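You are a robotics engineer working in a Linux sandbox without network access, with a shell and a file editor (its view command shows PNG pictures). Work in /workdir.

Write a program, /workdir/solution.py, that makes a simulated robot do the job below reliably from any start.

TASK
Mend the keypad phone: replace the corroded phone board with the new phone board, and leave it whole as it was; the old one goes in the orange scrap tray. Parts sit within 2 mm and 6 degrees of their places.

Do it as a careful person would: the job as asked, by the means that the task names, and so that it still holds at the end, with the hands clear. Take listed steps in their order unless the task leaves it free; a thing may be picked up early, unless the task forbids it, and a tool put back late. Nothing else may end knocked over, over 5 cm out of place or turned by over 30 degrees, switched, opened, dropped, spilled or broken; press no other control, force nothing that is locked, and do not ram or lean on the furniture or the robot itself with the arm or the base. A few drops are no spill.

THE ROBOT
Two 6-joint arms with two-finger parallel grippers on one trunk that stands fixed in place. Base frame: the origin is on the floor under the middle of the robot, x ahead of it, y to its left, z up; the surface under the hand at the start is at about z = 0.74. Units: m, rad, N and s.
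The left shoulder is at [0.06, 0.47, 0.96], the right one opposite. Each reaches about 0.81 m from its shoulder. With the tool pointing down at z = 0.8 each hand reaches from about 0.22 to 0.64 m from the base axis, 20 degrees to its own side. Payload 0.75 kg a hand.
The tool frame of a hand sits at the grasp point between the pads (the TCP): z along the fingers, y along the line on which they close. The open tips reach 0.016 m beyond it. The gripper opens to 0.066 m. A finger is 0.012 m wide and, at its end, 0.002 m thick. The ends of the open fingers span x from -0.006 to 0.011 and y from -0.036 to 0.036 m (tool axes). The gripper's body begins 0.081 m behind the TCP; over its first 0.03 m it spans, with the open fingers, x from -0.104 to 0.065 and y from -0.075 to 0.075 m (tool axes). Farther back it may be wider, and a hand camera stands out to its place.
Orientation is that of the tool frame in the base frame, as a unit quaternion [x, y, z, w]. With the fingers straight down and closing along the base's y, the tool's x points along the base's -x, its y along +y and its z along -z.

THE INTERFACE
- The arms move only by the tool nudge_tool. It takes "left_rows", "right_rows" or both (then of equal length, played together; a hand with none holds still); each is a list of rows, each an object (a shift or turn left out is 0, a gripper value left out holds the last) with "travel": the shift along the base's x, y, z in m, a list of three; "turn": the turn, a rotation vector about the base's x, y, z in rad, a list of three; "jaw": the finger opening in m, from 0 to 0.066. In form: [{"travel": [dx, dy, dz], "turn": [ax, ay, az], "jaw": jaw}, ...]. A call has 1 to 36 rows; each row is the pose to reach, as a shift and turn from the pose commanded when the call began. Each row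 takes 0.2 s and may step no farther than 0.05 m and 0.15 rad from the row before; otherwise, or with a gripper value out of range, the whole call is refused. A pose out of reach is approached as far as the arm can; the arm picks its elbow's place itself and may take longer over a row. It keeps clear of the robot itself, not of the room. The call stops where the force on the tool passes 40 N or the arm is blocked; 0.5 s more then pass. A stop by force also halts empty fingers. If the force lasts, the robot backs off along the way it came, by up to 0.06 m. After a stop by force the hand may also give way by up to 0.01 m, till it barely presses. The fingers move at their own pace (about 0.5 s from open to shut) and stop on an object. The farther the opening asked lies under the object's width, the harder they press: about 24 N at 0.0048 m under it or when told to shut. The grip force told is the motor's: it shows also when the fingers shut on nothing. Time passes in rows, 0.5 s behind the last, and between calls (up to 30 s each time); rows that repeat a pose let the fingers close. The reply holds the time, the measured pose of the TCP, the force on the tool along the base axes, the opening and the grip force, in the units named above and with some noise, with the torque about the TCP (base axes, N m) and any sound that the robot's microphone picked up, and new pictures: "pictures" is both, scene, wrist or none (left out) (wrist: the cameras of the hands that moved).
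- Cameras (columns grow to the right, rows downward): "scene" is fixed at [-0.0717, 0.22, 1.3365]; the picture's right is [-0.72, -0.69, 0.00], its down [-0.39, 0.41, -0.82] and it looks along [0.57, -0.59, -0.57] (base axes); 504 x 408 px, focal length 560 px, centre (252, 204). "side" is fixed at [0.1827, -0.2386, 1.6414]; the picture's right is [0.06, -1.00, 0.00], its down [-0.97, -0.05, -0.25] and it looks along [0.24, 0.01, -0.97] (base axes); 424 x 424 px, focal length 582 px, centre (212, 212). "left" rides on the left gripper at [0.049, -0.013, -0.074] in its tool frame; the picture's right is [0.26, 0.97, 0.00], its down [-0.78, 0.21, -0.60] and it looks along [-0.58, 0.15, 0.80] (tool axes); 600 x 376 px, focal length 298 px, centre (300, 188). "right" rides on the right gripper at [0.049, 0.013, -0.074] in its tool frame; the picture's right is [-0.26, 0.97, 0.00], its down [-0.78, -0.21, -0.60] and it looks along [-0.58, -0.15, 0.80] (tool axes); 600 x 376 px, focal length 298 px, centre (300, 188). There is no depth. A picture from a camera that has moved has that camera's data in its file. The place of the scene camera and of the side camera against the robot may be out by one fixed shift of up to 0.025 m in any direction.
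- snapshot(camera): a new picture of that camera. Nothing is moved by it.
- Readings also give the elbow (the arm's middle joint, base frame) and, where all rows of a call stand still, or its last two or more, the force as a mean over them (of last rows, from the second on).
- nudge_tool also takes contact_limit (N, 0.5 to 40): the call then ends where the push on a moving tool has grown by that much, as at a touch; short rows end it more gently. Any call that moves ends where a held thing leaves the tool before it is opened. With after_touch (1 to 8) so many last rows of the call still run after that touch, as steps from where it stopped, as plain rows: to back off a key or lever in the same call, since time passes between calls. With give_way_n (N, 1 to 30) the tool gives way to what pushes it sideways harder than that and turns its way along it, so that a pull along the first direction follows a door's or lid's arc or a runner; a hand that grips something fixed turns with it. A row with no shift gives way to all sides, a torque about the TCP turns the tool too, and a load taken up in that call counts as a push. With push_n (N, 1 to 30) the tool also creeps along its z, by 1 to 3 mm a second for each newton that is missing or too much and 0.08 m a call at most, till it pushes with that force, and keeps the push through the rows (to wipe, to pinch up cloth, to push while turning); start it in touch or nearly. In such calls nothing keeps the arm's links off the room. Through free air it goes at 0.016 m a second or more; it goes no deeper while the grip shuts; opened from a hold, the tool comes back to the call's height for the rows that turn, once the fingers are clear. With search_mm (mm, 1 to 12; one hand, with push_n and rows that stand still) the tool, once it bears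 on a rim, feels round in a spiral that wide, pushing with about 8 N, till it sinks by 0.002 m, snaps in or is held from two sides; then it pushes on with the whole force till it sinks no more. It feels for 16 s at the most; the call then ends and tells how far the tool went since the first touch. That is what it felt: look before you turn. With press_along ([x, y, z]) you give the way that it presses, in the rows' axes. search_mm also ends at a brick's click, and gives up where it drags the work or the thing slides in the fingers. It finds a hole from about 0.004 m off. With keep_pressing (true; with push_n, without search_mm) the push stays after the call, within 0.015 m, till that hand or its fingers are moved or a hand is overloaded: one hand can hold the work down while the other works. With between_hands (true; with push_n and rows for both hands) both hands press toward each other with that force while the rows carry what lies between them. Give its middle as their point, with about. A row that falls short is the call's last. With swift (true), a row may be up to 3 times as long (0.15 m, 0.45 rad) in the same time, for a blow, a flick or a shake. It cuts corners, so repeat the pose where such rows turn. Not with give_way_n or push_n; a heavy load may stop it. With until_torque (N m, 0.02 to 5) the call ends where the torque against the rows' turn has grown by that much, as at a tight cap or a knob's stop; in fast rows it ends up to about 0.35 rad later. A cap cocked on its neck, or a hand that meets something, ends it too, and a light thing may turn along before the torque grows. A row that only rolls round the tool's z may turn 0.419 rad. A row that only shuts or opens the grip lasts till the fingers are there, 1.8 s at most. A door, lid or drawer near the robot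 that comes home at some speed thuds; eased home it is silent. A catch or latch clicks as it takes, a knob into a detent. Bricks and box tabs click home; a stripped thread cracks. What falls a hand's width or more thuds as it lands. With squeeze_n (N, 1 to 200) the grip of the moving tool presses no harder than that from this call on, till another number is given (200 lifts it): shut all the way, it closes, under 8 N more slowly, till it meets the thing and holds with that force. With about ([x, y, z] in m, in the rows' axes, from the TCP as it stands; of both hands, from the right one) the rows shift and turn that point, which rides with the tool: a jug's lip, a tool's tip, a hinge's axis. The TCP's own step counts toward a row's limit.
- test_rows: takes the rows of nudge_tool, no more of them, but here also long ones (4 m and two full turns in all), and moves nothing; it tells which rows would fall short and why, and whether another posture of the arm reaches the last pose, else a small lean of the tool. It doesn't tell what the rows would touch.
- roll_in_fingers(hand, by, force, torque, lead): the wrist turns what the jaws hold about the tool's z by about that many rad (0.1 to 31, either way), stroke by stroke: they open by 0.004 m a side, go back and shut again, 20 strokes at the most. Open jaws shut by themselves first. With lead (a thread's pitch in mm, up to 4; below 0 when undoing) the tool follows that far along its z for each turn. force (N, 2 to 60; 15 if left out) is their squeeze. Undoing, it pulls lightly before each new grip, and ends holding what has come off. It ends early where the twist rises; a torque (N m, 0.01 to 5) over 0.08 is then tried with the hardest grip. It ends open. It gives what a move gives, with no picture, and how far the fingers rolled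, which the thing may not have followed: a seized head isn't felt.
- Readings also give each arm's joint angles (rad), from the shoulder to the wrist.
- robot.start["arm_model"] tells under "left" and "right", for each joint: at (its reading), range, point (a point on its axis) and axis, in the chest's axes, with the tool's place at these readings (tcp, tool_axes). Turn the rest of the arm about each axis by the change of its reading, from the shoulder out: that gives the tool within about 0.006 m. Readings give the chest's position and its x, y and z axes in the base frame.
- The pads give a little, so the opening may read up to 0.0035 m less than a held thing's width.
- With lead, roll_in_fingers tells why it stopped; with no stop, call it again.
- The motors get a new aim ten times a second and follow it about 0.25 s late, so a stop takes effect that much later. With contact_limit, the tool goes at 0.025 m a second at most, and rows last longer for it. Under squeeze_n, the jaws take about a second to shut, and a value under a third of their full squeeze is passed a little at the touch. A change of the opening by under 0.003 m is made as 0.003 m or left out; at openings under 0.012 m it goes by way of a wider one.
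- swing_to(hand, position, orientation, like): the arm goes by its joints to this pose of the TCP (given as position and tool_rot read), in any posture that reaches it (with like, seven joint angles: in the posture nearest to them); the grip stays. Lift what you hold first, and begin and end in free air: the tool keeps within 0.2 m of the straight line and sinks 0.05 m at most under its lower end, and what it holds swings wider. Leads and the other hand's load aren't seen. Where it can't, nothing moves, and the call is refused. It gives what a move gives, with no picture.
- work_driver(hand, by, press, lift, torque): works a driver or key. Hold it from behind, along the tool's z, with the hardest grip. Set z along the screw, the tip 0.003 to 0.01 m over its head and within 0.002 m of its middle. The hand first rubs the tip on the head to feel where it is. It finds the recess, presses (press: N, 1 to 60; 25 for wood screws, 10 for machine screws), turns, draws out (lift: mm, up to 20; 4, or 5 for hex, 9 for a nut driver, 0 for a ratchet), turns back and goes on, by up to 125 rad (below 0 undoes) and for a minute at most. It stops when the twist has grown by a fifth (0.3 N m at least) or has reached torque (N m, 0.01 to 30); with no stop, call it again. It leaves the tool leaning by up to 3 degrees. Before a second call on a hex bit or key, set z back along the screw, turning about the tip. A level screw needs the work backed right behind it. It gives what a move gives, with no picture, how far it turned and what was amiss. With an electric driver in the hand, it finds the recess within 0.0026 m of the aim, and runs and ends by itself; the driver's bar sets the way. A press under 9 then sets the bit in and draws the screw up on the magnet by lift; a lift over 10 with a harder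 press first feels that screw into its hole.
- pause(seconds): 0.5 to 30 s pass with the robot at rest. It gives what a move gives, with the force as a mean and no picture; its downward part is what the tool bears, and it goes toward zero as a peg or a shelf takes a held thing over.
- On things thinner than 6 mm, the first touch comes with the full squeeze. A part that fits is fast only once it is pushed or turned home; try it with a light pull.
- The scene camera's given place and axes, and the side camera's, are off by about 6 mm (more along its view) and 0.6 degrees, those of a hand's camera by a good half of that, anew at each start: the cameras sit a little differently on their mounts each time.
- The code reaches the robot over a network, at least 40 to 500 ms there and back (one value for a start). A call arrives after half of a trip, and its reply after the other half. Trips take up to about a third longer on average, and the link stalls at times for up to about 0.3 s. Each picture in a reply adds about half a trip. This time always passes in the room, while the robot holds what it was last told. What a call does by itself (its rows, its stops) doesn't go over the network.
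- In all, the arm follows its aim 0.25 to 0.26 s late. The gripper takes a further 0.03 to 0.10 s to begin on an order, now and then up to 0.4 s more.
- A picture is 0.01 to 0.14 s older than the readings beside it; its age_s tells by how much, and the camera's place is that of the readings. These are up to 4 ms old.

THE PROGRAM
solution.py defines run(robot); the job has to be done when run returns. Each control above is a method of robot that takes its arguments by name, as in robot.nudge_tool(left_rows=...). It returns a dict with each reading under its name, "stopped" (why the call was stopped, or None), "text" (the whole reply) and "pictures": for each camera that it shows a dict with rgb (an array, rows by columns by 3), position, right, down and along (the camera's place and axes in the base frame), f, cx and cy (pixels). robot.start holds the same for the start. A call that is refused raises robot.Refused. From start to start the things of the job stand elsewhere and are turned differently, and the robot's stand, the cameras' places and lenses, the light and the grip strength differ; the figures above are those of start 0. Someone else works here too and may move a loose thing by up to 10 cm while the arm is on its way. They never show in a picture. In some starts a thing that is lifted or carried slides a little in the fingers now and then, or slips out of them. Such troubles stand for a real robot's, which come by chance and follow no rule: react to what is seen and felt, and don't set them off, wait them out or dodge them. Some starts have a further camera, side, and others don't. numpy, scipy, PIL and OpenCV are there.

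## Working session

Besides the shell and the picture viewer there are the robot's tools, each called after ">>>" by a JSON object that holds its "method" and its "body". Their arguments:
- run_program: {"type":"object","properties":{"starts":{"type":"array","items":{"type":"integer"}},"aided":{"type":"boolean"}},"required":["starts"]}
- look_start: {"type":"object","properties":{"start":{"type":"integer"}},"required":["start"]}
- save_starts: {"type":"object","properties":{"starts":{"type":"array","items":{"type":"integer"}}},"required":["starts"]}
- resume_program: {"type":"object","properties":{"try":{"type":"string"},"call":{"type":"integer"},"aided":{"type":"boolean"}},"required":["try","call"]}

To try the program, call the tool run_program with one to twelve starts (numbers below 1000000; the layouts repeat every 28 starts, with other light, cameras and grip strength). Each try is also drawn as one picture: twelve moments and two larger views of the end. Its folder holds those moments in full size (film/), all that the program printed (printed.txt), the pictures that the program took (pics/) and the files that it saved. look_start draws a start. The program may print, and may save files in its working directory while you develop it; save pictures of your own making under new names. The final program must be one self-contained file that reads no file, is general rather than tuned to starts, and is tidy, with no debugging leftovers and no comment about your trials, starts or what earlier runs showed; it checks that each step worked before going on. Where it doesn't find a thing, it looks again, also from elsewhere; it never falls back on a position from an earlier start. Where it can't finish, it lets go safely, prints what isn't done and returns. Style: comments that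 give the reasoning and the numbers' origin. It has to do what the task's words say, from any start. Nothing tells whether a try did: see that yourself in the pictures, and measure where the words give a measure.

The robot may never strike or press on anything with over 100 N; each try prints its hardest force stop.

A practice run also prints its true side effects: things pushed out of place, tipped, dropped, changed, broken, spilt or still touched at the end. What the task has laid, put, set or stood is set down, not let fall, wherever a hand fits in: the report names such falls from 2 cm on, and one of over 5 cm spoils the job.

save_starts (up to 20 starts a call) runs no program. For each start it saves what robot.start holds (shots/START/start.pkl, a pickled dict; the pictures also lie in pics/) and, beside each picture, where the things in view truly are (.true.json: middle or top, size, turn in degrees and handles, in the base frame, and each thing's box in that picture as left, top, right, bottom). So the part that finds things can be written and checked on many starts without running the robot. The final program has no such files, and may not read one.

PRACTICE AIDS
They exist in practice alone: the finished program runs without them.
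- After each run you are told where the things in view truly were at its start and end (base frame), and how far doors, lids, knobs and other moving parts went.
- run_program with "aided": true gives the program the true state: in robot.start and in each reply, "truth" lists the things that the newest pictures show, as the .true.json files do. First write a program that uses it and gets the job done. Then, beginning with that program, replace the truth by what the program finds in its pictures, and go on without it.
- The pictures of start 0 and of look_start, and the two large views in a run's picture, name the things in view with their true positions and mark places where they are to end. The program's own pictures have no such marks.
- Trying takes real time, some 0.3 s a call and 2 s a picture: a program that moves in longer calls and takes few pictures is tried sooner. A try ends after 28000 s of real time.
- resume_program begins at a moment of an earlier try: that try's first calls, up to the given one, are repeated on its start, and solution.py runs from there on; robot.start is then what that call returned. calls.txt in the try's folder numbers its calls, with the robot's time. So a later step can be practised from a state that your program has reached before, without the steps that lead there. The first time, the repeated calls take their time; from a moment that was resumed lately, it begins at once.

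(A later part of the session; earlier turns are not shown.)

```bash
cd /workdir && cat src/geom.py
```

```text
"""Mend the keypad phone: swap its corroded board for the new one.

The phone is a stack: back shell (clamped in a holder), board, screen, earpiece,
keypad, front cover. The right hand takes the parts off from the top down and
lays them aside, puts the old board in the scrap tray, builds the stack up again
on the new board and presses the cover home.

The parts have about 1 mm of play in their guides, while the arm's readings are
off by several mm and degrees. So the fingers, the part and its seat are measured
together in the wrist camera's pictures, by fitting edge models to them, and the
last mm of each descent are made by feel.
"""
import copy
import functools
import itertools
import math

import cv2
import numpy as np
from scipy import ndimage, special
from scipy.spatial.transform import Rotation

MM = 0.001
DEG = math.pi / 180


# ---------------------------------------------------------------- frames
# A pose is a 4 x 4 matrix. "a_b" is frame b as seen from frame a.

def pose(shift=(0, 0, 0), turn=(0, 0, 0)):
    """The pose with this origin and this rotation vector."""
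    out = np.eye(4)
    out[:3, :3] = Rotation.from_rotvec(turn).as_matrix()
    out[:3, 3] = shift
    return out


def at_mm(x=0.0, y=0.0, z=0.0, yaw=0.0):
    """A level pose with its origin given in mm."""
    return pose((x * MM, y * MM, z * MM), (0, 0, yaw))


def inv(a_b):
    out = np.eye(4)
    out[:3, :3] = a_b[:3, :3].T
    out[:3, 3] = -a_b[:3, :3].T @ a_b[:3, 3]
    return out


def carry(a_b, points):
    """Points of frame b in frame a."""
    return np.asarray(points) @ a_b[:3, :3].T + a_b[:3, 3]


def turn_of(a_b):
    return Rotation.from_matrix(a_b[:3, :3]).as_rotvec()


def yaw_of(a_b):
    return math.atan2(a_b[1, 0], a_b[0, 0])


def six(a_b):
    """A pose as its shift and its rotation vector."""
    return np.r_[a_b[:3, 3], turn_of(a_b)]


def spread(xy, z, tilt, yaw):
    """Standard deviations of a pose in its own axes, from mm and degrees."""
    return np.array([xy * MM, xy * MM, z * MM, tilt * DEG, tilt * DEG, yaw * DEG])


# ---------------------------------------------------------------- edge models
# Colour weights: the weighted sum of r, g, b is higher inside an outline than
# outside. Differences of channels ignore shadows and glare on grey things.
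RED = (1.0, -0.5, -0.5)
PURPLE = (0.3, -1.0, 0.7)
GOLD = (0.6, 0.4, -1.0)
GREEN = (-0.6, 1.0, -0.4)
BLUE = (-1.0, 0.2, 0.8)
ORANGE = (1.0, 0.0, -1.0)
LIGHT = (1 / 3, 1 / 3, 1 / 3)
DARK = (-1 / 3, -1 / 3, -1 / 3)
BLACK = (-0.3, -0.4, -0.3)  # as DARK, but of two edges close together the darker one counts
EITHER = (0.3, 0.4, 0.3)  # for bare metal, which is lighter or darker as the lamp falls

# An edge model is an array with a row for each sample point: place (3),
# outward normal (3), depth of the wall under the edge, colour weights (3),
# direction of the edge (3).
PLACE, NORMAL, WALL, COLOUR, RUN = slice(0, 3), slice(3, 6), 6, slice(7, 10), slice(10, 13)
ONLY_FAR = -1.0  # as a wall depth: use the edge only where its wall is hidden


def edge_rows(points, normals, z, colour, wall):
    """Level edge points at height z (mm)."""
    n = len(points)
    normals = np.c_[normals, np.zeros(n)]
    return np.c_[np.asarray(points) * MM, np.full(n, z * MM), normals, np.full(n, wall * MM),
                 np.tile(colour, (n, 1)), np.cross((0, 0, 1), normals)]


def slanted(a, b, outward, colour, count):
    """An edge between two points in space (mm)."""
    a, b = np.array(a, float) * MM, np.array(b, float) * MM
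    points = a + np.outer((np.arange(count) + 0.5) / count, b - a)
    rest = np.r_[outward, 0, colour, (b - a) / np.linalg.norm(b - a)]
    return np.c_[points, np.tile(rest, (count, 1))]


def line(a, b, z, colour, wall=0.0, step=1.5):
    """A level edge from a to b (mm), with the coloured side on its left."""
    a, b = np.array(a, float), np.array(b, float)
    length = np.linalg.norm(b - a)
    n = max(2, round(length / step))
    points = a + np.outer((np.arange(n) + 0.5) / n, b - a)
    normal = np.array([b[1] - a[1], a[0] - b[0]]) / length
    return edge_rows(points, np.tile(normal, (n, 1)), z, colour, wall)


def box(x0, x1, y0, y1, z, colour, wall=0.0, corner=0.7, step=1.5, sides="NRFL", hole=False):
    """The straight sides (Near, Right, Far, Left) of a rectangle or of a hole."""
    c = corner
    ends = {"N": ((x0, y1 - c), (x0, y0 + c)), "R": ((x0 + c, y0), (x1 - c, y0)),
            "F": ((x1, y0 + c), (x1, y1 - c)), "L": ((x1 - c, y1), (x0 + c, y1))}
    order = -1 if hole else 1
    return np.vstack([line(*ends[s][::order], z, colour, wall, step) for s in sides])


def ring(x, y, radius, z, colour, wall=0.0, count=10, hole=False):
    """The outline of a disc or of a round hole."""
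    angle = np.arange(count) * 2 * math.pi / count
    out = np.c_[np.cos(angle), np.sin(angle)]
    return edge_rows((x, y) + radius * out, -out if hole else out, z, colour, wall)


def moved(edges, a_b):
    """An edge model of frame b in frame a."""
    out = edges.copy()
    out[:, PLACE] = carry(a_b, edges[:, PLACE])
    for columns in (NORMAL, RUN):
        out[:, columns] = edges[:, columns] @ a_b[:3, :3].T
    return out


def outlines_from(eye, edges):
    """Where the model's colours end as seen from this point, and which points count."""
    place = edges[:, PLACE].copy()
    sight = eye - place
    facing = np.sum(sight * edges[:, NORMAL], 1) / np.linalg.norm(sight, axis=1)
    # A wall that faces the camera carries the colour down to its foot.
    place[:, 2] -= np.where(facing > 0, np.maximum(edges[:, WALL], 0), 0)
    return place, (edges[:, WALL] >= 0) | (facing < 0.03)


# ---------------------------------------------------------------- pictures

class View:
    """One picture, and a mask of what the fingers and their load hide in it."""

    def __init__(self, picture):
        self.rgb = np.array(picture["rgb"], np.float32)
        self.f = picture["f"]
        self.centre = np.array([picture["cx"], picture["cy"]])
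        self.hidden = np.zeros(self.rgb.shape[:2], np.uint8)

    def project(self, points):
        """The pixels of points that are given in the camera's frame."""
        return self.centre + self.f * points[..., :2] / np.maximum(points[..., 2:], 1e-3)

    def sample(self, pixels, image=None):
        """Values at these places; the middle of the first pixel is (0.5, 0.5)."""
        grid = (pixels - 0.5).astype(np.float32)
        return cv2.remap(self.rgb if image is None else image, grid[..., 0], grid[..., 1],
                         cv2.INTER_LINEAR, borderMode=cv2.BORDER_REPLICATE)

    def shows(self, pixels):
        """Which of these pixels lie in the picture and are not hidden."""
        rows, columns = self.hidden.shape
        u, v = np.floor(pixels).astype(int).T
        inside = (u >= 3) & (u < columns - 3) & (v >= 3) & (v < rows - 3)
        return inside & (self.hidden[v.clip(0, rows - 1), u.clip(0, columns - 1)] == 0)

    def outline(self, points, margin=3):
        """Mask of the convex hull of points that are given in the camera's frame."""
        mask = np.zeros_like(self.hidden)
        pixels = np.round(self.project(points).clip(-4000, 4000)).astype(np.int32)
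        hull = cv2.convexHull(pixels)
        cv2.fillConvexPoly(mask, hull, 1)
        if margin:
            cv2.polylines(mask, [hull], True, 1, 2 * margin)
        return mask

    def changes_since(self, earlier, count=4):
        """Lines of sight to where the picture differs most from one taken at about the same place."""
        now, then = (cv2.GaussianBlur(view.rgb, (0, 0), 0.7) for view in (self, earlier))
        shown = 1 - cv2.dilate(self.hidden, np.ones((9, 9)), borderValue=1)
        warp = np.eye(3, dtype=np.float32)
        try:
            for blur in (15, 3):
                warp = cv2.findTransformECC(now.mean(2), then.mean(2), warp, cv2.MOTION_HOMOGRAPHY,
                                            (cv2.TERM_CRITERIA_COUNT, 25, 0), shown, blur)[1]
        except cv2.error:  # the two pictures cannot be laid over each other
            return []
        then = cv2.warpPerspective(then, warp, shown.shape[::-1], borderMode=cv2.BORDER_REPLICATE,
                                   flags=cv2.INTER_LINEAR | cv2.WARP_INVERSE_MAP)
        # The exposure differs from picture to picture, and the lamp's sheen wanders.
        then *= (cv2.GaussianBlur(now, (0, 0), 20) + 5) / (cv2.GaussianBlur(then, (0, 0), 20) + 5)
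        # Only what neither grain (3 grey levels) nor a shift of a pixel explains counts.
        # It is summed over about the earpiece's size in the picture.
        near = np.ones((3, 3))
        excess = np.maximum(now - cv2.dilate(then, near), cv2.erode(then, near) - now).max(2)
        change = cv2.GaussianBlur((excess - 3).clip(0, 25) * shown, (0, 0), 5)
        sights = []
        for _ in range(count):
            peak = cv2.minMaxLoc(change)[3]
            sights.append(np.r_[(np.add(peak, 0.5) - self.centre) / self.f, 1])
            cv2.circle(change, peak, 18, 0, -1)
        return sights

    def from_above(self, cam_plane, half, cell):
        """A square of a plane as seen from above (rows along x), and where it shows."""
        ticks = np.arange(-half, half + 1) * cell
        grid = np.stack([*np.meshgrid(ticks, ticks, indexing="ij"), np.zeros((len(ticks),) * 2)], -1)
        pixels = self.project(carry(cam_plane, grid)).clip(-9, 9999)
        blur = 0.4 * cell * self.f / np.linalg.norm(cam_plane[:3, 3])
        picture = self.sample(pixels, cv2.GaussianBlur(self.rgb, (0, 0), blur))
        return picture, self.shows(pixels.reshape(-1, 2)).reshape(grid.shape[:2])

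    def search(self, edges, guess, span, turn, cell, count=4):
        """The best matches of a level model within span and turn of the guess."""
        level = np.median(edges[:, 2])
        edges = edges[::math.ceil(len(edges) / 160)]
        radius = np.linalg.norm(edges[:, :2], axis=1).max()
        reach, rim = math.ceil(span / cell), math.ceil((radius + 0.03) / cell)
        picture, shown = self.from_above(guess @ pose((0, 0, level)), reach + rim, cell)
        shown = cv2.erode(shown.astype(np.float32), np.ones((3, 3)))

        @functools.cache
        def response(colour, sector):
            """Near 1 by an edge of this colour and direction, near 0 in clutter."""
            signal = picture @ np.array(colour, np.float32)
            dx, dy = (cv2.Sobel(signal, -1, k, 1 - k, scale=-1 / 8) for k in (0, 1))
            cos, sin = math.cos(sector * math.pi / 8), math.sin(sector * math.pi / 8)
            fall = dx * cos + dy * sin
            fall = (abs(fall) if colour == EITHER else fall) - abs(dy * cos - dx * sin)
            edge = cv2.dilate(((fall - 1) / 6).clip(0, 1) * shown, np.ones((3, 3)))
            return (cv2.blur(edge, (3, 3)) - 0.7 * cv2.blur(edge, (17, 17))) * shown

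        eye = inv(guess)[:3, 3]
        size = 2 * reach + 1
        best, best_yaw = np.full((size, size), -1.0), np.zeros((size, size))
        for yaw in np.linspace(-turn, turn, 2 * math.ceil(turn * radius / cell / 2) + 1):
            turned = moved(edges, at_mm(yaw=yaw))
            place, usable = outlines_from(eye, turned)
            # Each point is carried along its line of sight into the rectified plane.
            flat = eye[:2] + (place - eye)[:, :2] * ((eye[2] - level) / (eye[2] - place[:, 2:]))
            corners = rim + np.round(flat / cell).astype(int).clip(-rim, rim)
            sectors = np.round(np.arctan2(turned[:, 4], turned[:, 3]) * 8 / math.pi) % 16
            total, seen = np.zeros((2, size, size), np.float32)
            for k in np.flatnonzero(usable):
                window = tuple(slice(c, c + size) for c in corners[k])
                total += response(tuple(turned[k, COLOUR]), sectors[k])[window]
                seen += shown[window]
            score = total / (0.6 * seen + 0.4 * usable.sum())
            best_yaw[score > best] = yaw
            best = np.maximum(best, score)
        matches = []
        for _ in range(count):
            i, j = np.unravel_index(best.argmax(), best.shape)
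            shift = ((i - reach) * cell, (j - reach) * cell, 0)
            matches.append(guess @ pose(shift, (0, 0, best_yaw[i, j])))
            best[max(i - 4, 0):i + 5, max(j - 4, 0):j + 5] = -1
        return matches

    def find_edges(self, edges, cam_thing, reach):
        """Seek each visible model point along its normal, within reach pixels.

        Gives the indices of the visible points, their places, their normals in
        the picture, the found places along these normals and the contrasts.
        """
        place, usable = outlines_from(inv(cam_thing)[:3, 3], edges)
        in_cam = carry(cam_thing, place)
        pixel = self.project(in_cam)
        index = np.flatnonzero(usable & (in_cam[:, 2] > 0.02) & self.shows(pixel))
        place, pixel, normal3 = place[index], pixel[index], edges[index, NORMAL]
        if len(index) == 0:
            return index, place, pixel, np.zeros(0), np.zeros(0)
        tangent = self.project(carry(cam_thing, place + 1e-4 * edges[index, RUN])) - pixel
        tangent /= np.linalg.norm(tangent, axis=1, keepdims=True)
        normal = tangent[:, ::-1] * (1, -1)
        outward = self.project(carry(cam_thing, place + 1e-4 * normal3)) - pixel
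        normal *= np.sign(np.sum(normal * outward, 1, keepdims=True))
        steps = np.arange(-reach - 3, reach + 3.01, 0.5)
        lines = pixel[:, None] + steps[:, None] * normal[:, None]
        rgb = sum(self.sample(lines + k * tangent[:, None]) for k in (-1, 0, 1)) / 3
        signal = np.einsum("nsc,nc->ns", rgb, edges[index, COLOUR])
        black = np.all(edges[index, COLOUR] == BLACK, 1)
        signal[black] = -80 * np.log(10 - signal[black])
        # The fall of the signal per pixel, smoothed over about the lens's blur.
        fall = -2 * ndimage.gaussian_filter1d(signal, 1.4, axis=1, order=1, mode="nearest")
        either = np.all(edges[index, COLOUR] == EITHER, 1)
        fall[either] = abs(fall[either])
        peak = (fall[:, 1:-1] >= fall[:, :-2]) & (fall[:, 1:-1] > fall[:, 2:])
        near = np.exp(-0.5 * (steps[1:-1] / (0.7 * reach)) ** 2) * (abs(steps[1:-1]) <= reach)
        merit = np.sqrt(fall[:, 1:-1].clip(0)) * peak * near
        best = merit.argmax(1) + 1
        rows = np.arange(len(index))
        before, top, after = (fall[rows, best + k] for k in (-1, 0, 1))
        bend = np.minimum(before - 2 * top + after, -1e-6)
        offset = steps[best] + 0.25 * ((before - after) / bend).clip(-1, 1)
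        contrast = np.where(merit.max(1) > 0, top, 0)
        return index, place, normal, np.sum(normal * pixel, 1) + offset, contrast

    def fit(self, edges, guess, doubt, reaches=(8, 5, 3, 2, 2), bloom=1e-3):
        """Fit a model's pose in the camera's frame; guess and doubt are the prior.

        bloom is how far (pixels) glare may have moved all edges in or out alike.
        """
        cam_thing, swell = guess, 0.0
        prior = np.diag(1 / np.r_[doubt, bloom] ** 2)
        for reach in reaches:
            index, place, normal, found, contrast = self.find_edges(edges, cam_thing, reach)
            if len(index) < 8:
                return Fit(cam_thing, [], len(index))
            # Grain gives falls of up to about 1.5 grey levels per pixel.
            trust = ((contrast - 1.5) / 4).clip(0, 1)
            for scale in np.geomspace(reach, max(0.5 + bloom, reach / 5), 4):
                in_cam = carry(cam_thing, place)
                miss = found - np.sum(normal * self.project(in_cam), 1) - swell
                push = self.f / in_cam[:, 2:] * np.c_[
                    normal, -np.sum(normal * in_cam[:, :2], 1) / in_cam[:, 2]]
                push = push @ cam_thing[:3, :3]
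                jacobian = np.c_[push, np.cross(place, push), np.ones(len(push))]
                # Neighbouring points err alike, so each counts as good to 1 pixel.
                weight = trust / (1 + (miss / scale) ** 2) ** 2
                information = jacobian.T @ (weight[:, None] * jacobian) + prior
                pull = jacobian.T @ (weight * miss) - prior @ np.r_[six(inv(guess) @ cam_thing), swell]
                step = np.linalg.solve(information, pull)
                cam_thing, swell = cam_thing @ pose(step[:3], step[3:6]), swell + step[6]
        return Fit(cam_thing, contrast[(abs(miss) < 1 + bloom) & (trust > 0.3)], len(index))


class Fit:
    """A fitted pose, how many of the visible model points agree with it, and how clearly they show."""

    def __init__(self, cam_thing, contrasts, visible):
        self.pose, self.hits = cam_thing, len(contrasts)
        self.share = self.hits / max(visible, 1)
        self.strength = self.share * np.sqrt(contrasts).sum()
```

```bash
cd /workdir && cat src/models.py src/bench.py; cat final.sh
```

```text
# ---------------------------------------------------------------- the things
# All measures are in mm and are taken from wrist pictures of each thing from
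# several sides. The parts are drawn where they sit in the phone: x from the
# middle of the back shell toward the earpiece, z from the table.

# The wrist camera in the hand frame, from the robot's description. Its true
# place is measured from the fingers' outlines before the job begins.
HAND_CAM = pose((-0.04516, 0.01296, 0.0906), (2.0492, 1.5777, 0.5222))
# The corners of the underside of the gripper's body, from the robot's description.
BODY = np.array([(x, y, 97) for x in (-62, 108) for y in (-75, 75)]) * MM


def finger_edges(opening):
    """The end and the two slanting outlines of each finger, in the hand frame."""
    edges = []
    for side in (1, -1):
        y = side * opening / MM / 2
        far, up_far = np.array([4.75, y, 0]), np.array([3.43, side * 0.91, 10])
        near, up_near = np.array([-5.07, y + side * 2.07, 0]), np.array([-2.1, side * 4.1, 10])
        edges += [slanted((-3.75, y, 0), (3.75, y, 0), (0, -side, -1), DARK, 10),
                  slanted(far + 0.1 * up_far, far + 2 * up_far, (1, 0, -0.3), DARK, 20),
                  slanted(near + 0.1 * up_near, near + 2 * up_near, (-1, 0, -0.3), DARK, 20)]
    return np.vstack(edges)


def finger_corners(opening, side):
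    """Points whose hull covers one finger in the wrist picture."""
    y = opening / MM / 2
    corners = [(-4.75, y, 0), (4.75, y, 0), (-5.07, y + 2.1, 0), (4.75, y + 2.1, 0),
               (-16.6, y + 24.6, 55), (23.6, y + 5, 55), (-16.6, y + 3, 55),
               (23.6, y + 60, 55), (-16.6, y + 60, 62)]
    return np.array(corners) * (MM, side * MM, MM)


def finger_points(opening):
    """Points all around the lowest 36 mm of both fingers, whose backs slope by 0.41."""
    return np.array([(x * (6 + 0.3 * z), side * (opening / MM / 2 + back * (2.1 + 0.41 * z)), z)
                     for z in range(0, 37, 3) for x in (-1, 0, 1) for back in (0, 1) for side in (1, -1)]) * MM


COVER_WINDOWS = [(7.41, 40.7, 16.25), (-51.32, -10.32, 18.43)]  # from x, to x, half width


def cover_edges():
    """The red outline and the two windows."""
    edges = [box(-59.46, 59.46, -25.82, 25.82, 45.75, RED, ONLY_FAR, corner=9)]
    for x0, x1, y in COVER_WINDOWS:
        edges.append(box(x0, x1, -y, y, 46.6, RED, ONLY_FAR, corner=1.5, hole=True))
    return np.vstack(edges)


def keypad_edges():
    """Call keys, ring key, key block, mat, the twelve keys and the two pin holes."""
    top = 46.6
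    edges = [box(4.2, 6.25, 7.85, 13.85, top, GREEN, step=0.8, corner=0.5),
             box(4.2, 6.25, -13.85, -7.85, top, RED, step=0.8, corner=0.5),
             box(3.07, 13.1, -4.68, 4.68, top, LIGHT, corner=2.7, step=1),
             box(-23.1, 15.4, -17.25, 17.25, 46.1, DARK, 5.1, corner=3),
             box(-25.8, 25.8, -21.46, 21.46, 41.0, EITHER, ONLY_FAR, corner=4, step=2.5)]
    for x in -1.37 - 5.72 * np.arange(4):
        for y in (-10.64, 0, 10.64):
            edges.append(box(x - 2.43, x + 2.43, y - 4.71, y + 4.71, top, LIGHT, corner=1.5, step=3))
    edges += [ring(22.5, y, 1.86, 41.0, EITHER) for y in (-18, 18)]
    return moved(np.vstack(edges), at_mm(-27))


def screen_edges():
    """White frame, black glass, and the orange strip that tells which end is which."""
    edges = [box(-21, 21, -19, 19, 44.4, LIGHT, ONLY_FAR, corner=1.5),
             box(-15.8, 19.33, -17.3, 17.3, 44.4, DARK, corner=1),
             box(-20.76, -16.6, -11.85, 11.85, 44.4, ORANGE, step=1, sides="NRL")]
    return moved(np.vstack(edges), at_mm(21.8))


def earpiece_edges():
    """Only the dark grille counts: the frame mirrors what is around it."""
    return moved(box(-2.26, 2.26, -5.8, 5.8, 44.6, BLACK, corner=0.38, step=0.6), at_mm(49.9))


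def board_edges(clean):
    """Outline, pin holes, the guides of the screen and, if clean, the key contacts."""
    top, metal = 39.0, tuple(-c for c in PURPLE)
    outline = box(-54.15, 55.8, -21.5, 21.5, top, PURPLE, 2, corner=5, step=2, sides="NRL")
    edges = [line((55.8, y), (55.8, y + 9), top, PURPLE, 2) for y in (-17, 8)]
    for x in (4.8, 40.2):
        outline = outline[abs(outline[:, 0] / MM - x) > 4.5]
        edges += [line((x - 2.5 * side, 19.45 * side), (x + 2.5 * side, 19.45 * side), top, metal)
                  for side in (1, -1)]
    edges += [box(x, x + 2.2, -10.9, 10.9, 41, metal, 2, sides="NF") for x in (-1.65, 43.35)]
    edges += [ring(-4.5, y, 1.83, top, PURPLE, count=8, hole=True) for y in (-18, 18)]
    if clean:
        contacts = [(-49.05 + 7.65 * k, y) for k in range(4) for y in (-12.4, 0, 12.4)]
        contacts += [(x, y) for x in (-18.75, -12.3) for y in (-14.45, 14.45)] + [(-15.55, 0)]
        edges += [ring(x, y, 3.02, top, GOLD, count=8) for x, y in contacts]
    return np.vstack([outline, *edges])


def shell_edges():
    """The back shell with its three gold contacts, and the holder's jaws and plate."""
    edges = [box(-59, 59, -25.57, 25.57, 33.04, DARK, ONLY_FAR, corner=10, step=2, sides="RL"),
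             box(-69.83, -60, -14.9, 14.9, 31.68, DARK, ONLY_FAR, corner=1, sides="NRL"),
             box(60, 69.83, -14.9, 14.9, 31.68, DARK, ONLY_FAR, corner=1, sides="FRL"),
             box(-83.25, 83.25, -47.29, 47.29, 11.74, EITHER, ONLY_FAR, corner=8, step=2, sides="RL")]
    for y in (-43, 33):
        edges.append(box(-83.25, 83.25, y, y + 10, 11.74, EITHER, ONLY_FAR, 0, 1, sides="NF"))
    for y in (2.96, 7.44, 11.92):
        edges.append(box(-16.03, -11.89, y - 1.05, y + 1.05, 37.38, (0.5, 0.5, 0), 0, 0.5, 1))
    for quadrant in range(4):
        angle = (np.linspace(15, 75, 4) + 90 * quadrant) * DEG
        out = np.c_[np.cos(angle), np.sin(angle)]
        edges.append(edge_rows(np.sign(out) * (51.35, 17.83) + 7.73 * out, out, 32.87, DARK, ONLY_FAR))
    return np.vstack(edges)


def rest_edges(colour, half):
    """A strip of 30 wide with two rails whose tops are lighter than their sides."""
    edges = [box(1.15 - half, half - 1.15, -14.62, 14.62, 6.5, colour, 6.5, corner=4, step=step, sides=sides)
             for sides, step in (("RL", 5), ("NF", 1))]
    for y in (-11.84, 7.11):
        edges.append(box(3 - half, half - 3, y, y + 4.73, 12, LIGHT, corner=1, step=5, sides="RL"))
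    return np.vstack(edges)


def tray_edges():
    """The orange rim."""
    return box(-75, 75, -37.5, 37.5, 21.5, ORANGE, 18.2, corner=9, step=1.5)


def block(x0, x1, y, z0, z1):
    """The corners of a block that reaches from -y to y; mm in, m out."""
    return np.array([(x, side * y, z) for x in (x0, x1) for side in (1, -1) for z in (z0, z1)]) * MM


def outside(corners, points):
    """How far the nearest of some points lies outside a block; below 0 if it is inside."""
    return np.maximum(corners.min(0) - points, points - corners.max(0)).max(-1).min()


def patch(x0, x1, y, z):
    """A grid of points on a level face, for sampling its colour."""
    return np.array([(x, w, z) for x in np.linspace(x0, x1, 20) for w in np.linspace(-y, y, 10)]) * MM


def colourless(rgb):
    """The green and the blue rest have the grey one's shape, but over twice this chroma."""
    return np.median(np.ptp(rgb, axis=1) / rgb.max(1).clip(1)) < 0.25


def orange(rgb):
    """Even with a board in it, over a third of the tray's floor shows."""
    return np.mean((rgb[:, 2] < 0.6 * rgb[:, 0]) & (rgb[:, 1] > 1.15 * rgb[:, 2])) > 0.25


def corroded(rgb):
    """Corrosion is pale green and brown; a sound board is purple, with more blue than green."""
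    return np.mean(rgb[:, 1] > rgb[:, 2] + 3) > 0.15


def framed(rgb):
    """Half of the points lie on the earpiece's frame, which is 2 to 6 times as light as its grille."""
    dark, light = np.percentile(rgb.mean(1), (25, 62))
    return light > 1.75 * dark and colourless(rgb[rgb.mean(1) >= light])


def plain(rgb):
    """The backs of the parts are of one light grey."""
    low, high = np.percentile(rgb.mean(1), (10, 90))
    return colourless(rgb) and low > max(0.65 * high, 60)


class Thing:
    """Something to be seen. Its own frame lies at origin in the frame it is drawn in.

    tint: points and a test of their colours, for things that share their shape.
    """

    def __init__(self, name, edges, extent, origin=(0, 0, 0), tint=None):
        self.name = name
        self.seat = at_mm(*origin)
        self.edges = moved(edges, inv(self.seat))
        self.corners = carry(inv(self.seat), block(*extent))
        self.solids = [self.corners]
        self.bottom, self.top = self.corners[:, 2].min(), self.corners[:, 2].max()
        self.small = bool(np.ptp(self.corners, axis=0).max() < 20 * MM)
        self.tint = tint and (carry(inv(self.seat), tint[0]), tint[1])
        self.pose = None
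        self.least_share = 0.66  # a right fit agrees in 0.8 to 1 of its points, a wrong one in under 0.6
        self.least_hits = 0  # how many points have to agree in a wide search
        self.bloom = 0.001  # see View.fit
        self.load = {}  # the parts that lie on it, lowest first, and where


# The hold of a board by the two bars that guide the screen.
BY_BARS = (26.45, 0, 2.5, 90, 47)


class Part(Thing):
    """A part of the phone. Its own frame lies at grip, where the finger ends take it.

    holds: the usual grip, then others for where a fall has left no room for it. Each is
    a shift along x, y and z (mm), the jaws' turn (degrees) and the width that they meet (mm).
    squeeze: how hard the jaws hold (N).
    guides: how far above its seat the part meets its pins, tabs or rim (mm).
    proud: how high its highest corner may read over its seat (mm). Seated parts
    read up to 1 mm, the cover 1.9; caught on a guide they read 0.6 more at least.
    slack: how much lower the finger ends may reach before they land on something (mm).
    facing: the hand's turn against the part. With half a turn, the 0.104 m of
    the gripper's body point to the robot, clear of the leaflet behind the work.
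    """

    def __init__(self, name, edges, extent, grip, holds, squeeze, guides=0, proud=0, slack=0, facing=0, tint=None):
        super().__init__(name, edges, extent, grip, tint)
        self.guides, self.proud, self.slack = np.array([guides, proud, slack]) * MM
        self.holds, self.squeeze, self.facing = holds, squeeze, facing
        self.least_hits = min(0.45 * len(self.edges), 110)
        self.windows = []
        self.tumbled = []  # the same part as it looks when it lies on another face
        self.forget_holds()

    def use_hold(self, number, facing=None):
        """Grip it by this hold from now on. The spare holds are for tight places, so the jaws open less."""
        self.hold_number, self.chosen_facing = number, facing
        *shift, turn, width = self.holds[number]
        self.hold, self.width = at_mm(*shift, turn * DEG), width * MM
        self.by_bars = self.holds[number] is BY_BARS
        self.opening = self.width + (6 if number else 9) * MM

    def forget_holds(self):
        """The part lies anew, so no hold has failed yet."""
        self.failed_holds = []
        self.use_hold(0)


def blank(name, length, width, height):
    """A part that lies with a blank face up. Each side of the face gets 20 points, so they count alike."""
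    x, y = length / 2 - 0.2, width / 2 - 0.2
    corner = 0.2 * min(x, y)
    edges = [box(-x, x, -y, y, height, EITHER, corner=corner, step=(half - corner) / 10, sides=sides)
             for half, sides in ((y, "NF"), (x, "RL"))]
    holds = [(0, 0, 0, 0, width)] + [(0, side * (width / 2 - 8), 0, 90, length) for side in (0, 1, -1)]
    part = Part(name, np.vstack(edges), (-length / 2, length / 2, width / 2, 0, height), (0, 0, 2.8), holds, 10,
                tint=(patch(-0.7 * x, 0.7 * x, 0.7 * y, height), plain))
    part.least_share = 0.9 if part.small else 0.8
    part.least_hits = 55  # two sides, or 40 points, are found at any corner
    part.bloom = 0.5  # its bevel of 0.4 mm shows as part of the face or not, as the light falls
    return part


def make_parts():
    """The old board, the new board, the screen, the earpiece, the keypad and the cover."""
    boards = [Part(name, board_edges(clean), (-54.3, 55.7, 21.5, 36, 41), grip=(-4.5, 0, 36.5),
                   holds=[(0, 0, 0, 0, 43), BY_BARS, (-38, 0, 0, 0, 43), (48, 0, 0, 0, 43)],
                   squeeze=24, guides=4.5, proud=1.7, slack=2,
                   facing=math.pi, tint=(patch(6, 38, 14, 39), lambda rgb, clean=clean: corroded(rgb) != clean))
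              for name, clean in (("old board", False), ("new board", True))]
    screen = Part("screen", screen_edges(), (0.8, 42.8, 19, 39, 44.4), grip=(21.8, 0, 40.6),
                  holds=[(0, 0, 0, 0, 38)] + [(0, y, 0, 90, 42) for y in (0, 11, -11)],
                  squeeze=15, guides=1.5, proud=1.2, slack=2.1,
                  facing=math.pi, tint=(patch(2, 4.3, 10, 44.4), orange))
    screen.least_share = 0.6  # the lamp's glare on the glass hides up to a quarter of the points
    screen.tumbled = [blank("overturned screen", 42, 38, 5.4)]
    frame = box(46.9, 52.9, -6.6, 6.6, 44.6, LIGHT, corner=0, step=0.19)[:, PLACE]
    earpiece = Part("earpiece", earpiece_edges(), (45.9, 53.9, 8, 39, 44.6), grip=(50.7, 0, 41.8),
                    holds=[(0, 0, 0, 0, 16)] + [(-0.8, y, 0, 90, 8) for y in (0, 6, -6)],
                    squeeze=10, guides=2, proud=1.2, slack=1.6,
                    facing=math.pi, tint=(np.r_[frame, patch(48.5, 51.3, 5, 44.6)], framed))
    earpiece.least_share = 0.88  # many dark stripes have three of the grille's sides, 0.875 of its points
    earpiece.bloom = 0.5  # its frame shines more or less, and eats into the grille
    earpiece.tumbled = [blank("overturned earpiece", 8, 16, 5.6), blank("tipped earpiece", 5, 16, 8),
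                        blank("standing earpiece", 5, 8, 16)]
    keypad = Part("keypad", keypad_edges(), (-52.8, -1.2, 21.5, 39, 46.6), grip=(-29, 0, 42.9),
                  holds=[(0, 0, 0, 0, 34.8)] + [(-1.85, y, 0, 90, 38.5) for y in (0, 9, -9)],
                  squeeze=15, guides=3, proud=1.4, slack=1.6)
    keypad.tumbled = [blank("overturned keypad", 51.6, 43, 7.6)]
    # The cover's second hold is by the bridge between its windows.
    cover = Part("front cover", cover_edges(), (-59.5, 59.5, 25.9, 34.2, 46.6), grip=(0, 0, 39.5),
                 holds=[(0, 0, 0, 0, 51.8), (-1.45, 0, 4, 90, 17.7), (-38, 0, 0, 0, 51.8), (38, 0, 0, 0, 51.8)],
                 squeeze=24, guides=3, proud=2.3, slack=4)
    cover.windows = [carry(inv(cover.seat), block(*window, 44.6, 46.6)) for window in COVER_WINDOWS]
    return *boards, screen, earpiece, keypad, cover


# ---------------------------------------------------------------- seeing
TABLE = 0.74  # about; the phone's holder shows its true height
# From near by, a height that is 10 mm off changes the scale by a tenth, so a search tries three (mm).
LIFTS = (0, 8, -8)


def uncovered(edges, eye, blocks):
    """The model points that none of these upright blocks hides from the eye."""
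    sight = eye - edges[:, PLACE]
    keep = np.ones(len(edges), bool)
    for corners in blocks:
        low, high = corners.min(0), corners.max(0)
        for z in (low[2], high[2]):
            rise = (z - edges[:, 2]).clip(0)[:, None]
            crossing = edges[:, :2] + sight[:, :2] * rise / sight[:, 2:]
            inside = np.all((crossing > low[:2] - 0.5 * MM) & (crossing < high[:2] + 0.5 * MM), 1)
            keep &= ~(inside & (edges[:, 2] < high[2] - 0.1 * MM))
    return edges[keep]


class Eyes:
    """Measures the things with the wrist camera.

    The readings are off by some mm and degrees, but steadily so around any one
    posture. So each thing is measured anew, against the hand, before it is used.
    """

    def __init__(self, robot):
        self.robot, self.arm = robot, Arm(robot)
        self.hand_cam = HAND_CAM
        self.gain = None
        self.view = None
        self.held, self.hand_part = None, None
        self.stray = None  # a part that has fallen or was moved, until it is put down again

    def camera(self):
        """The wrist camera's pose in the base frame."""
        return self.arm.hand() @ self.hand_cam

    def look(self):
        """A new picture, with the fingers and their load masked and the table's grey made 140."""
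        self.view = view = View(self.robot.snapshot(camera="right")["pictures"]["right"])
        for side in (1, -1):
            corners = finger_corners(self.arm.width(), side)
            view.hidden |= view.outline(carry(inv(self.hand_cam), corners))
        if self.gain is None:
            self.gain = 140 / np.median(view.rgb[view.hidden == 0], axis=0)
        view.rgb *= self.gain
        if self.held:
            self.check_hold()

    def measure_mount(self):
        """Fit the outlines of the fingers, which tell the camera's place on the hand.

        That is up to 10 mm off, and edges on the bench run close by the fingers', so the fit begins at 27 places.
        """
        bare = copy.copy(self.view)
        bare.hidden = np.zeros_like(bare.hidden)
        edges = finger_edges(self.arm.width())
        fits = [bare.fit(edges, inv(HAND_CAM) @ at_mm(*shift), spread(3, 3.5, 0.25, 0.25), (16, 10, 6, 3, 2, 2))
                for shift in itertools.product((0, -6, 6), repeat=3)]
        return max(fits, key=lambda fit: fit.hits)

    def accepts(self, thing, fit, span):
        """A wide search meets more chance likenesses, so it asks for more.

        Less is asked of a fallen part, which may be partly hidden; of the earpiece only where its place is known.
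        """
        lenient = (span <= 3 * MM and not self.stray) if thing.small else thing is self.stray
        if fit.hits < 25 or fit.share < thing.least_share * (0.75 if lenient else 1):
            return False
        if span > 0.05 and (fit.share < 0.76 or fit.hits < thing.least_hits):
            return False
        if not thing.tint or span < (0.025 if isinstance(thing, Part) else 0.01):
            return True
        points, test = thing.tint
        pixels = self.view.project(carry(fit.pose, points))
        pixels = pixels[self.view.shows(pixels)]
        return test(self.view.sample(pixels[None])[0]) if len(pixels) > 40 else not isinstance(thing, Part)

    def match(self, thing, edges, guess, doubt, span=0.0, turn=0.0):
        """The best fit of a model near a guess, or within span and turn of it, if any."""
        view, cam_guess = self.view, inv(self.camera()) @ guess
        if thing.small:
            # It does not show its tilt, and its size gives its height only to about 5 mm.
            height = 20 * MM if doubt[2] > 5 * MM else 0.05 * MM
            doubt = np.r_[doubt[:2], height, 0.1 * DEG, 0.1 * DEG, doubt[5]]
        # A far reach may catch a glint beside a small thing's edge, so that gets a short one too.
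        fits = [view.fit(edges, cam_guess, doubt, reaches, thing.bloom)
                for reaches in [(6, 4, 3, 2, 2)] + [(3, 2, 2)] * thing.small]
        if span:
            cell = max(1.5 * np.linalg.norm(cam_guess[:3, 3]) / view.f, span / 130)
            for lift in LIFTS if 10 * MM < span < 50 * MM and doubt[2] >= 3 * MM and not thing.small else (0,):
                starts = view.search(edges, cam_guess @ at_mm(z=lift), span, turn, cell, 4 + 4 * thing.small)
                fits += [view.fit(edges, start, doubt, bloom=thing.bloom) for start in starts]
        fits = [fit for fit in fits if self.accepts(thing, fit, span)]
        # A blank face's edges may be lighter or darker, so grain passes for them unless their contrast counts.
        blank = np.all(edges[:, COLOUR] == EITHER)
        return max(fits, key=lambda fit: fit.strength if blank else fit.hits * fit.share, default=None)

    def edges_of(self, thing, without=()):
        """What shows of a thing and of the parts on it; those named in without only hide."""
        eye = (inv(thing.pose) @ self.camera())[:3, 3]
        layers = [(thing, np.eye(4)), *thing.load.items()]
        blocks = [carry(spot, layer.corners) for layer, spot in layers]
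        return np.vstack([uncovered(moved(layer.edges, spot), eye, blocks[k + 1:])
                          for k, (layer, spot) in enumerate(layers) if layer not in without])

    def measure(self, thing, doubt, span=0.0, turn=0.0, without=()):
        """Update a thing's pose from the newest picture; tells whether it was seen."""
        fit = self.match(thing, self.edges_of(thing, without), thing.pose, doubt, span, turn)
        if fit:
            thing.pose = self.camera() @ fit.pose
        return fit is not None

    def level_by(self, thing):
        """What stands level shows how the hand truly leans."""
        seen = inv(self.camera()) @ thing.pose
        self.arm.correct(np.cross(thing.pose[:3, 2], (0, 0, 1)))
        thing.pose = self.camera() @ seen

    def grips(self, part):
        """The pads give by about 0.8 mm; on anything else the jaws stop farther off."""
        return -2.5 * MM < self.arm.width() - part.width < 1.2 * MM

    def check_hold(self):
        """Measure how the held part lies in the fingers, and mask it in the view."""
        part, view = self.held, self.view
        if not self.grips(part):
            raise Mishap(f"the {part.name} is not between the fingers")
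        guess = self.arm.hand() @ self.hand_part
        fit = self.match(part, part.edges, guess, spread(1, 0.5, 1, 1))
        if not fit or fit.share < 0.8:
            # It may have slid. Glare costs points too, so another pose has to be clearly better.
            other = self.match(part, part.edges, guess, spread(3, 3, 6, 3), 15 * MM, 6 * DEG)
            if other and (not fit or other.hits > 1.12 * fit.hits):
                fit = other
        if fit:
            self.hand_part = self.hand_cam @ fit.pose
        elif part.hold_number == 0:  # in the other holds the fingers may hide too much of it
            raise Mishap(f"the {part.name} is not seen in the fingers")
        part.pose, cam_part = self.arm.hand() @ self.hand_part, inv(self.hand_cam) @ self.hand_part
        mask = view.outline(carry(cam_part, part.corners), margin=2)
        for window in part.windows:
            upper, lower = (view.outline(carry(cam_part, window[k::2]), 0) for k in (0, 1))
            mask &= 1 - cv2.erode(upper & lower, np.ones((5, 5)))
        view.hidden |= mask
#!/bin/bash
cd /workdir; cat src/geom.py src/arm.py src/models.py src/bench.py src/job.py > solution.py; python3 -m py_compile solution.py
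```

```bash
cd /workdir && rm -rf src_v9 && cp -r src src_v9 && ./final.sh && wc -l solution.py && awk 'length>118' solution.py | wc -l; grep -n -i -E "open\(|pickle|start [0-9]|trial|earlier run|debug" solution.py
```

```text
1941 solution.py
0
1410:                self.lay_open(form)
1556:    def lay_open(self, form):
1863:            self.lay_open(self.held)
```

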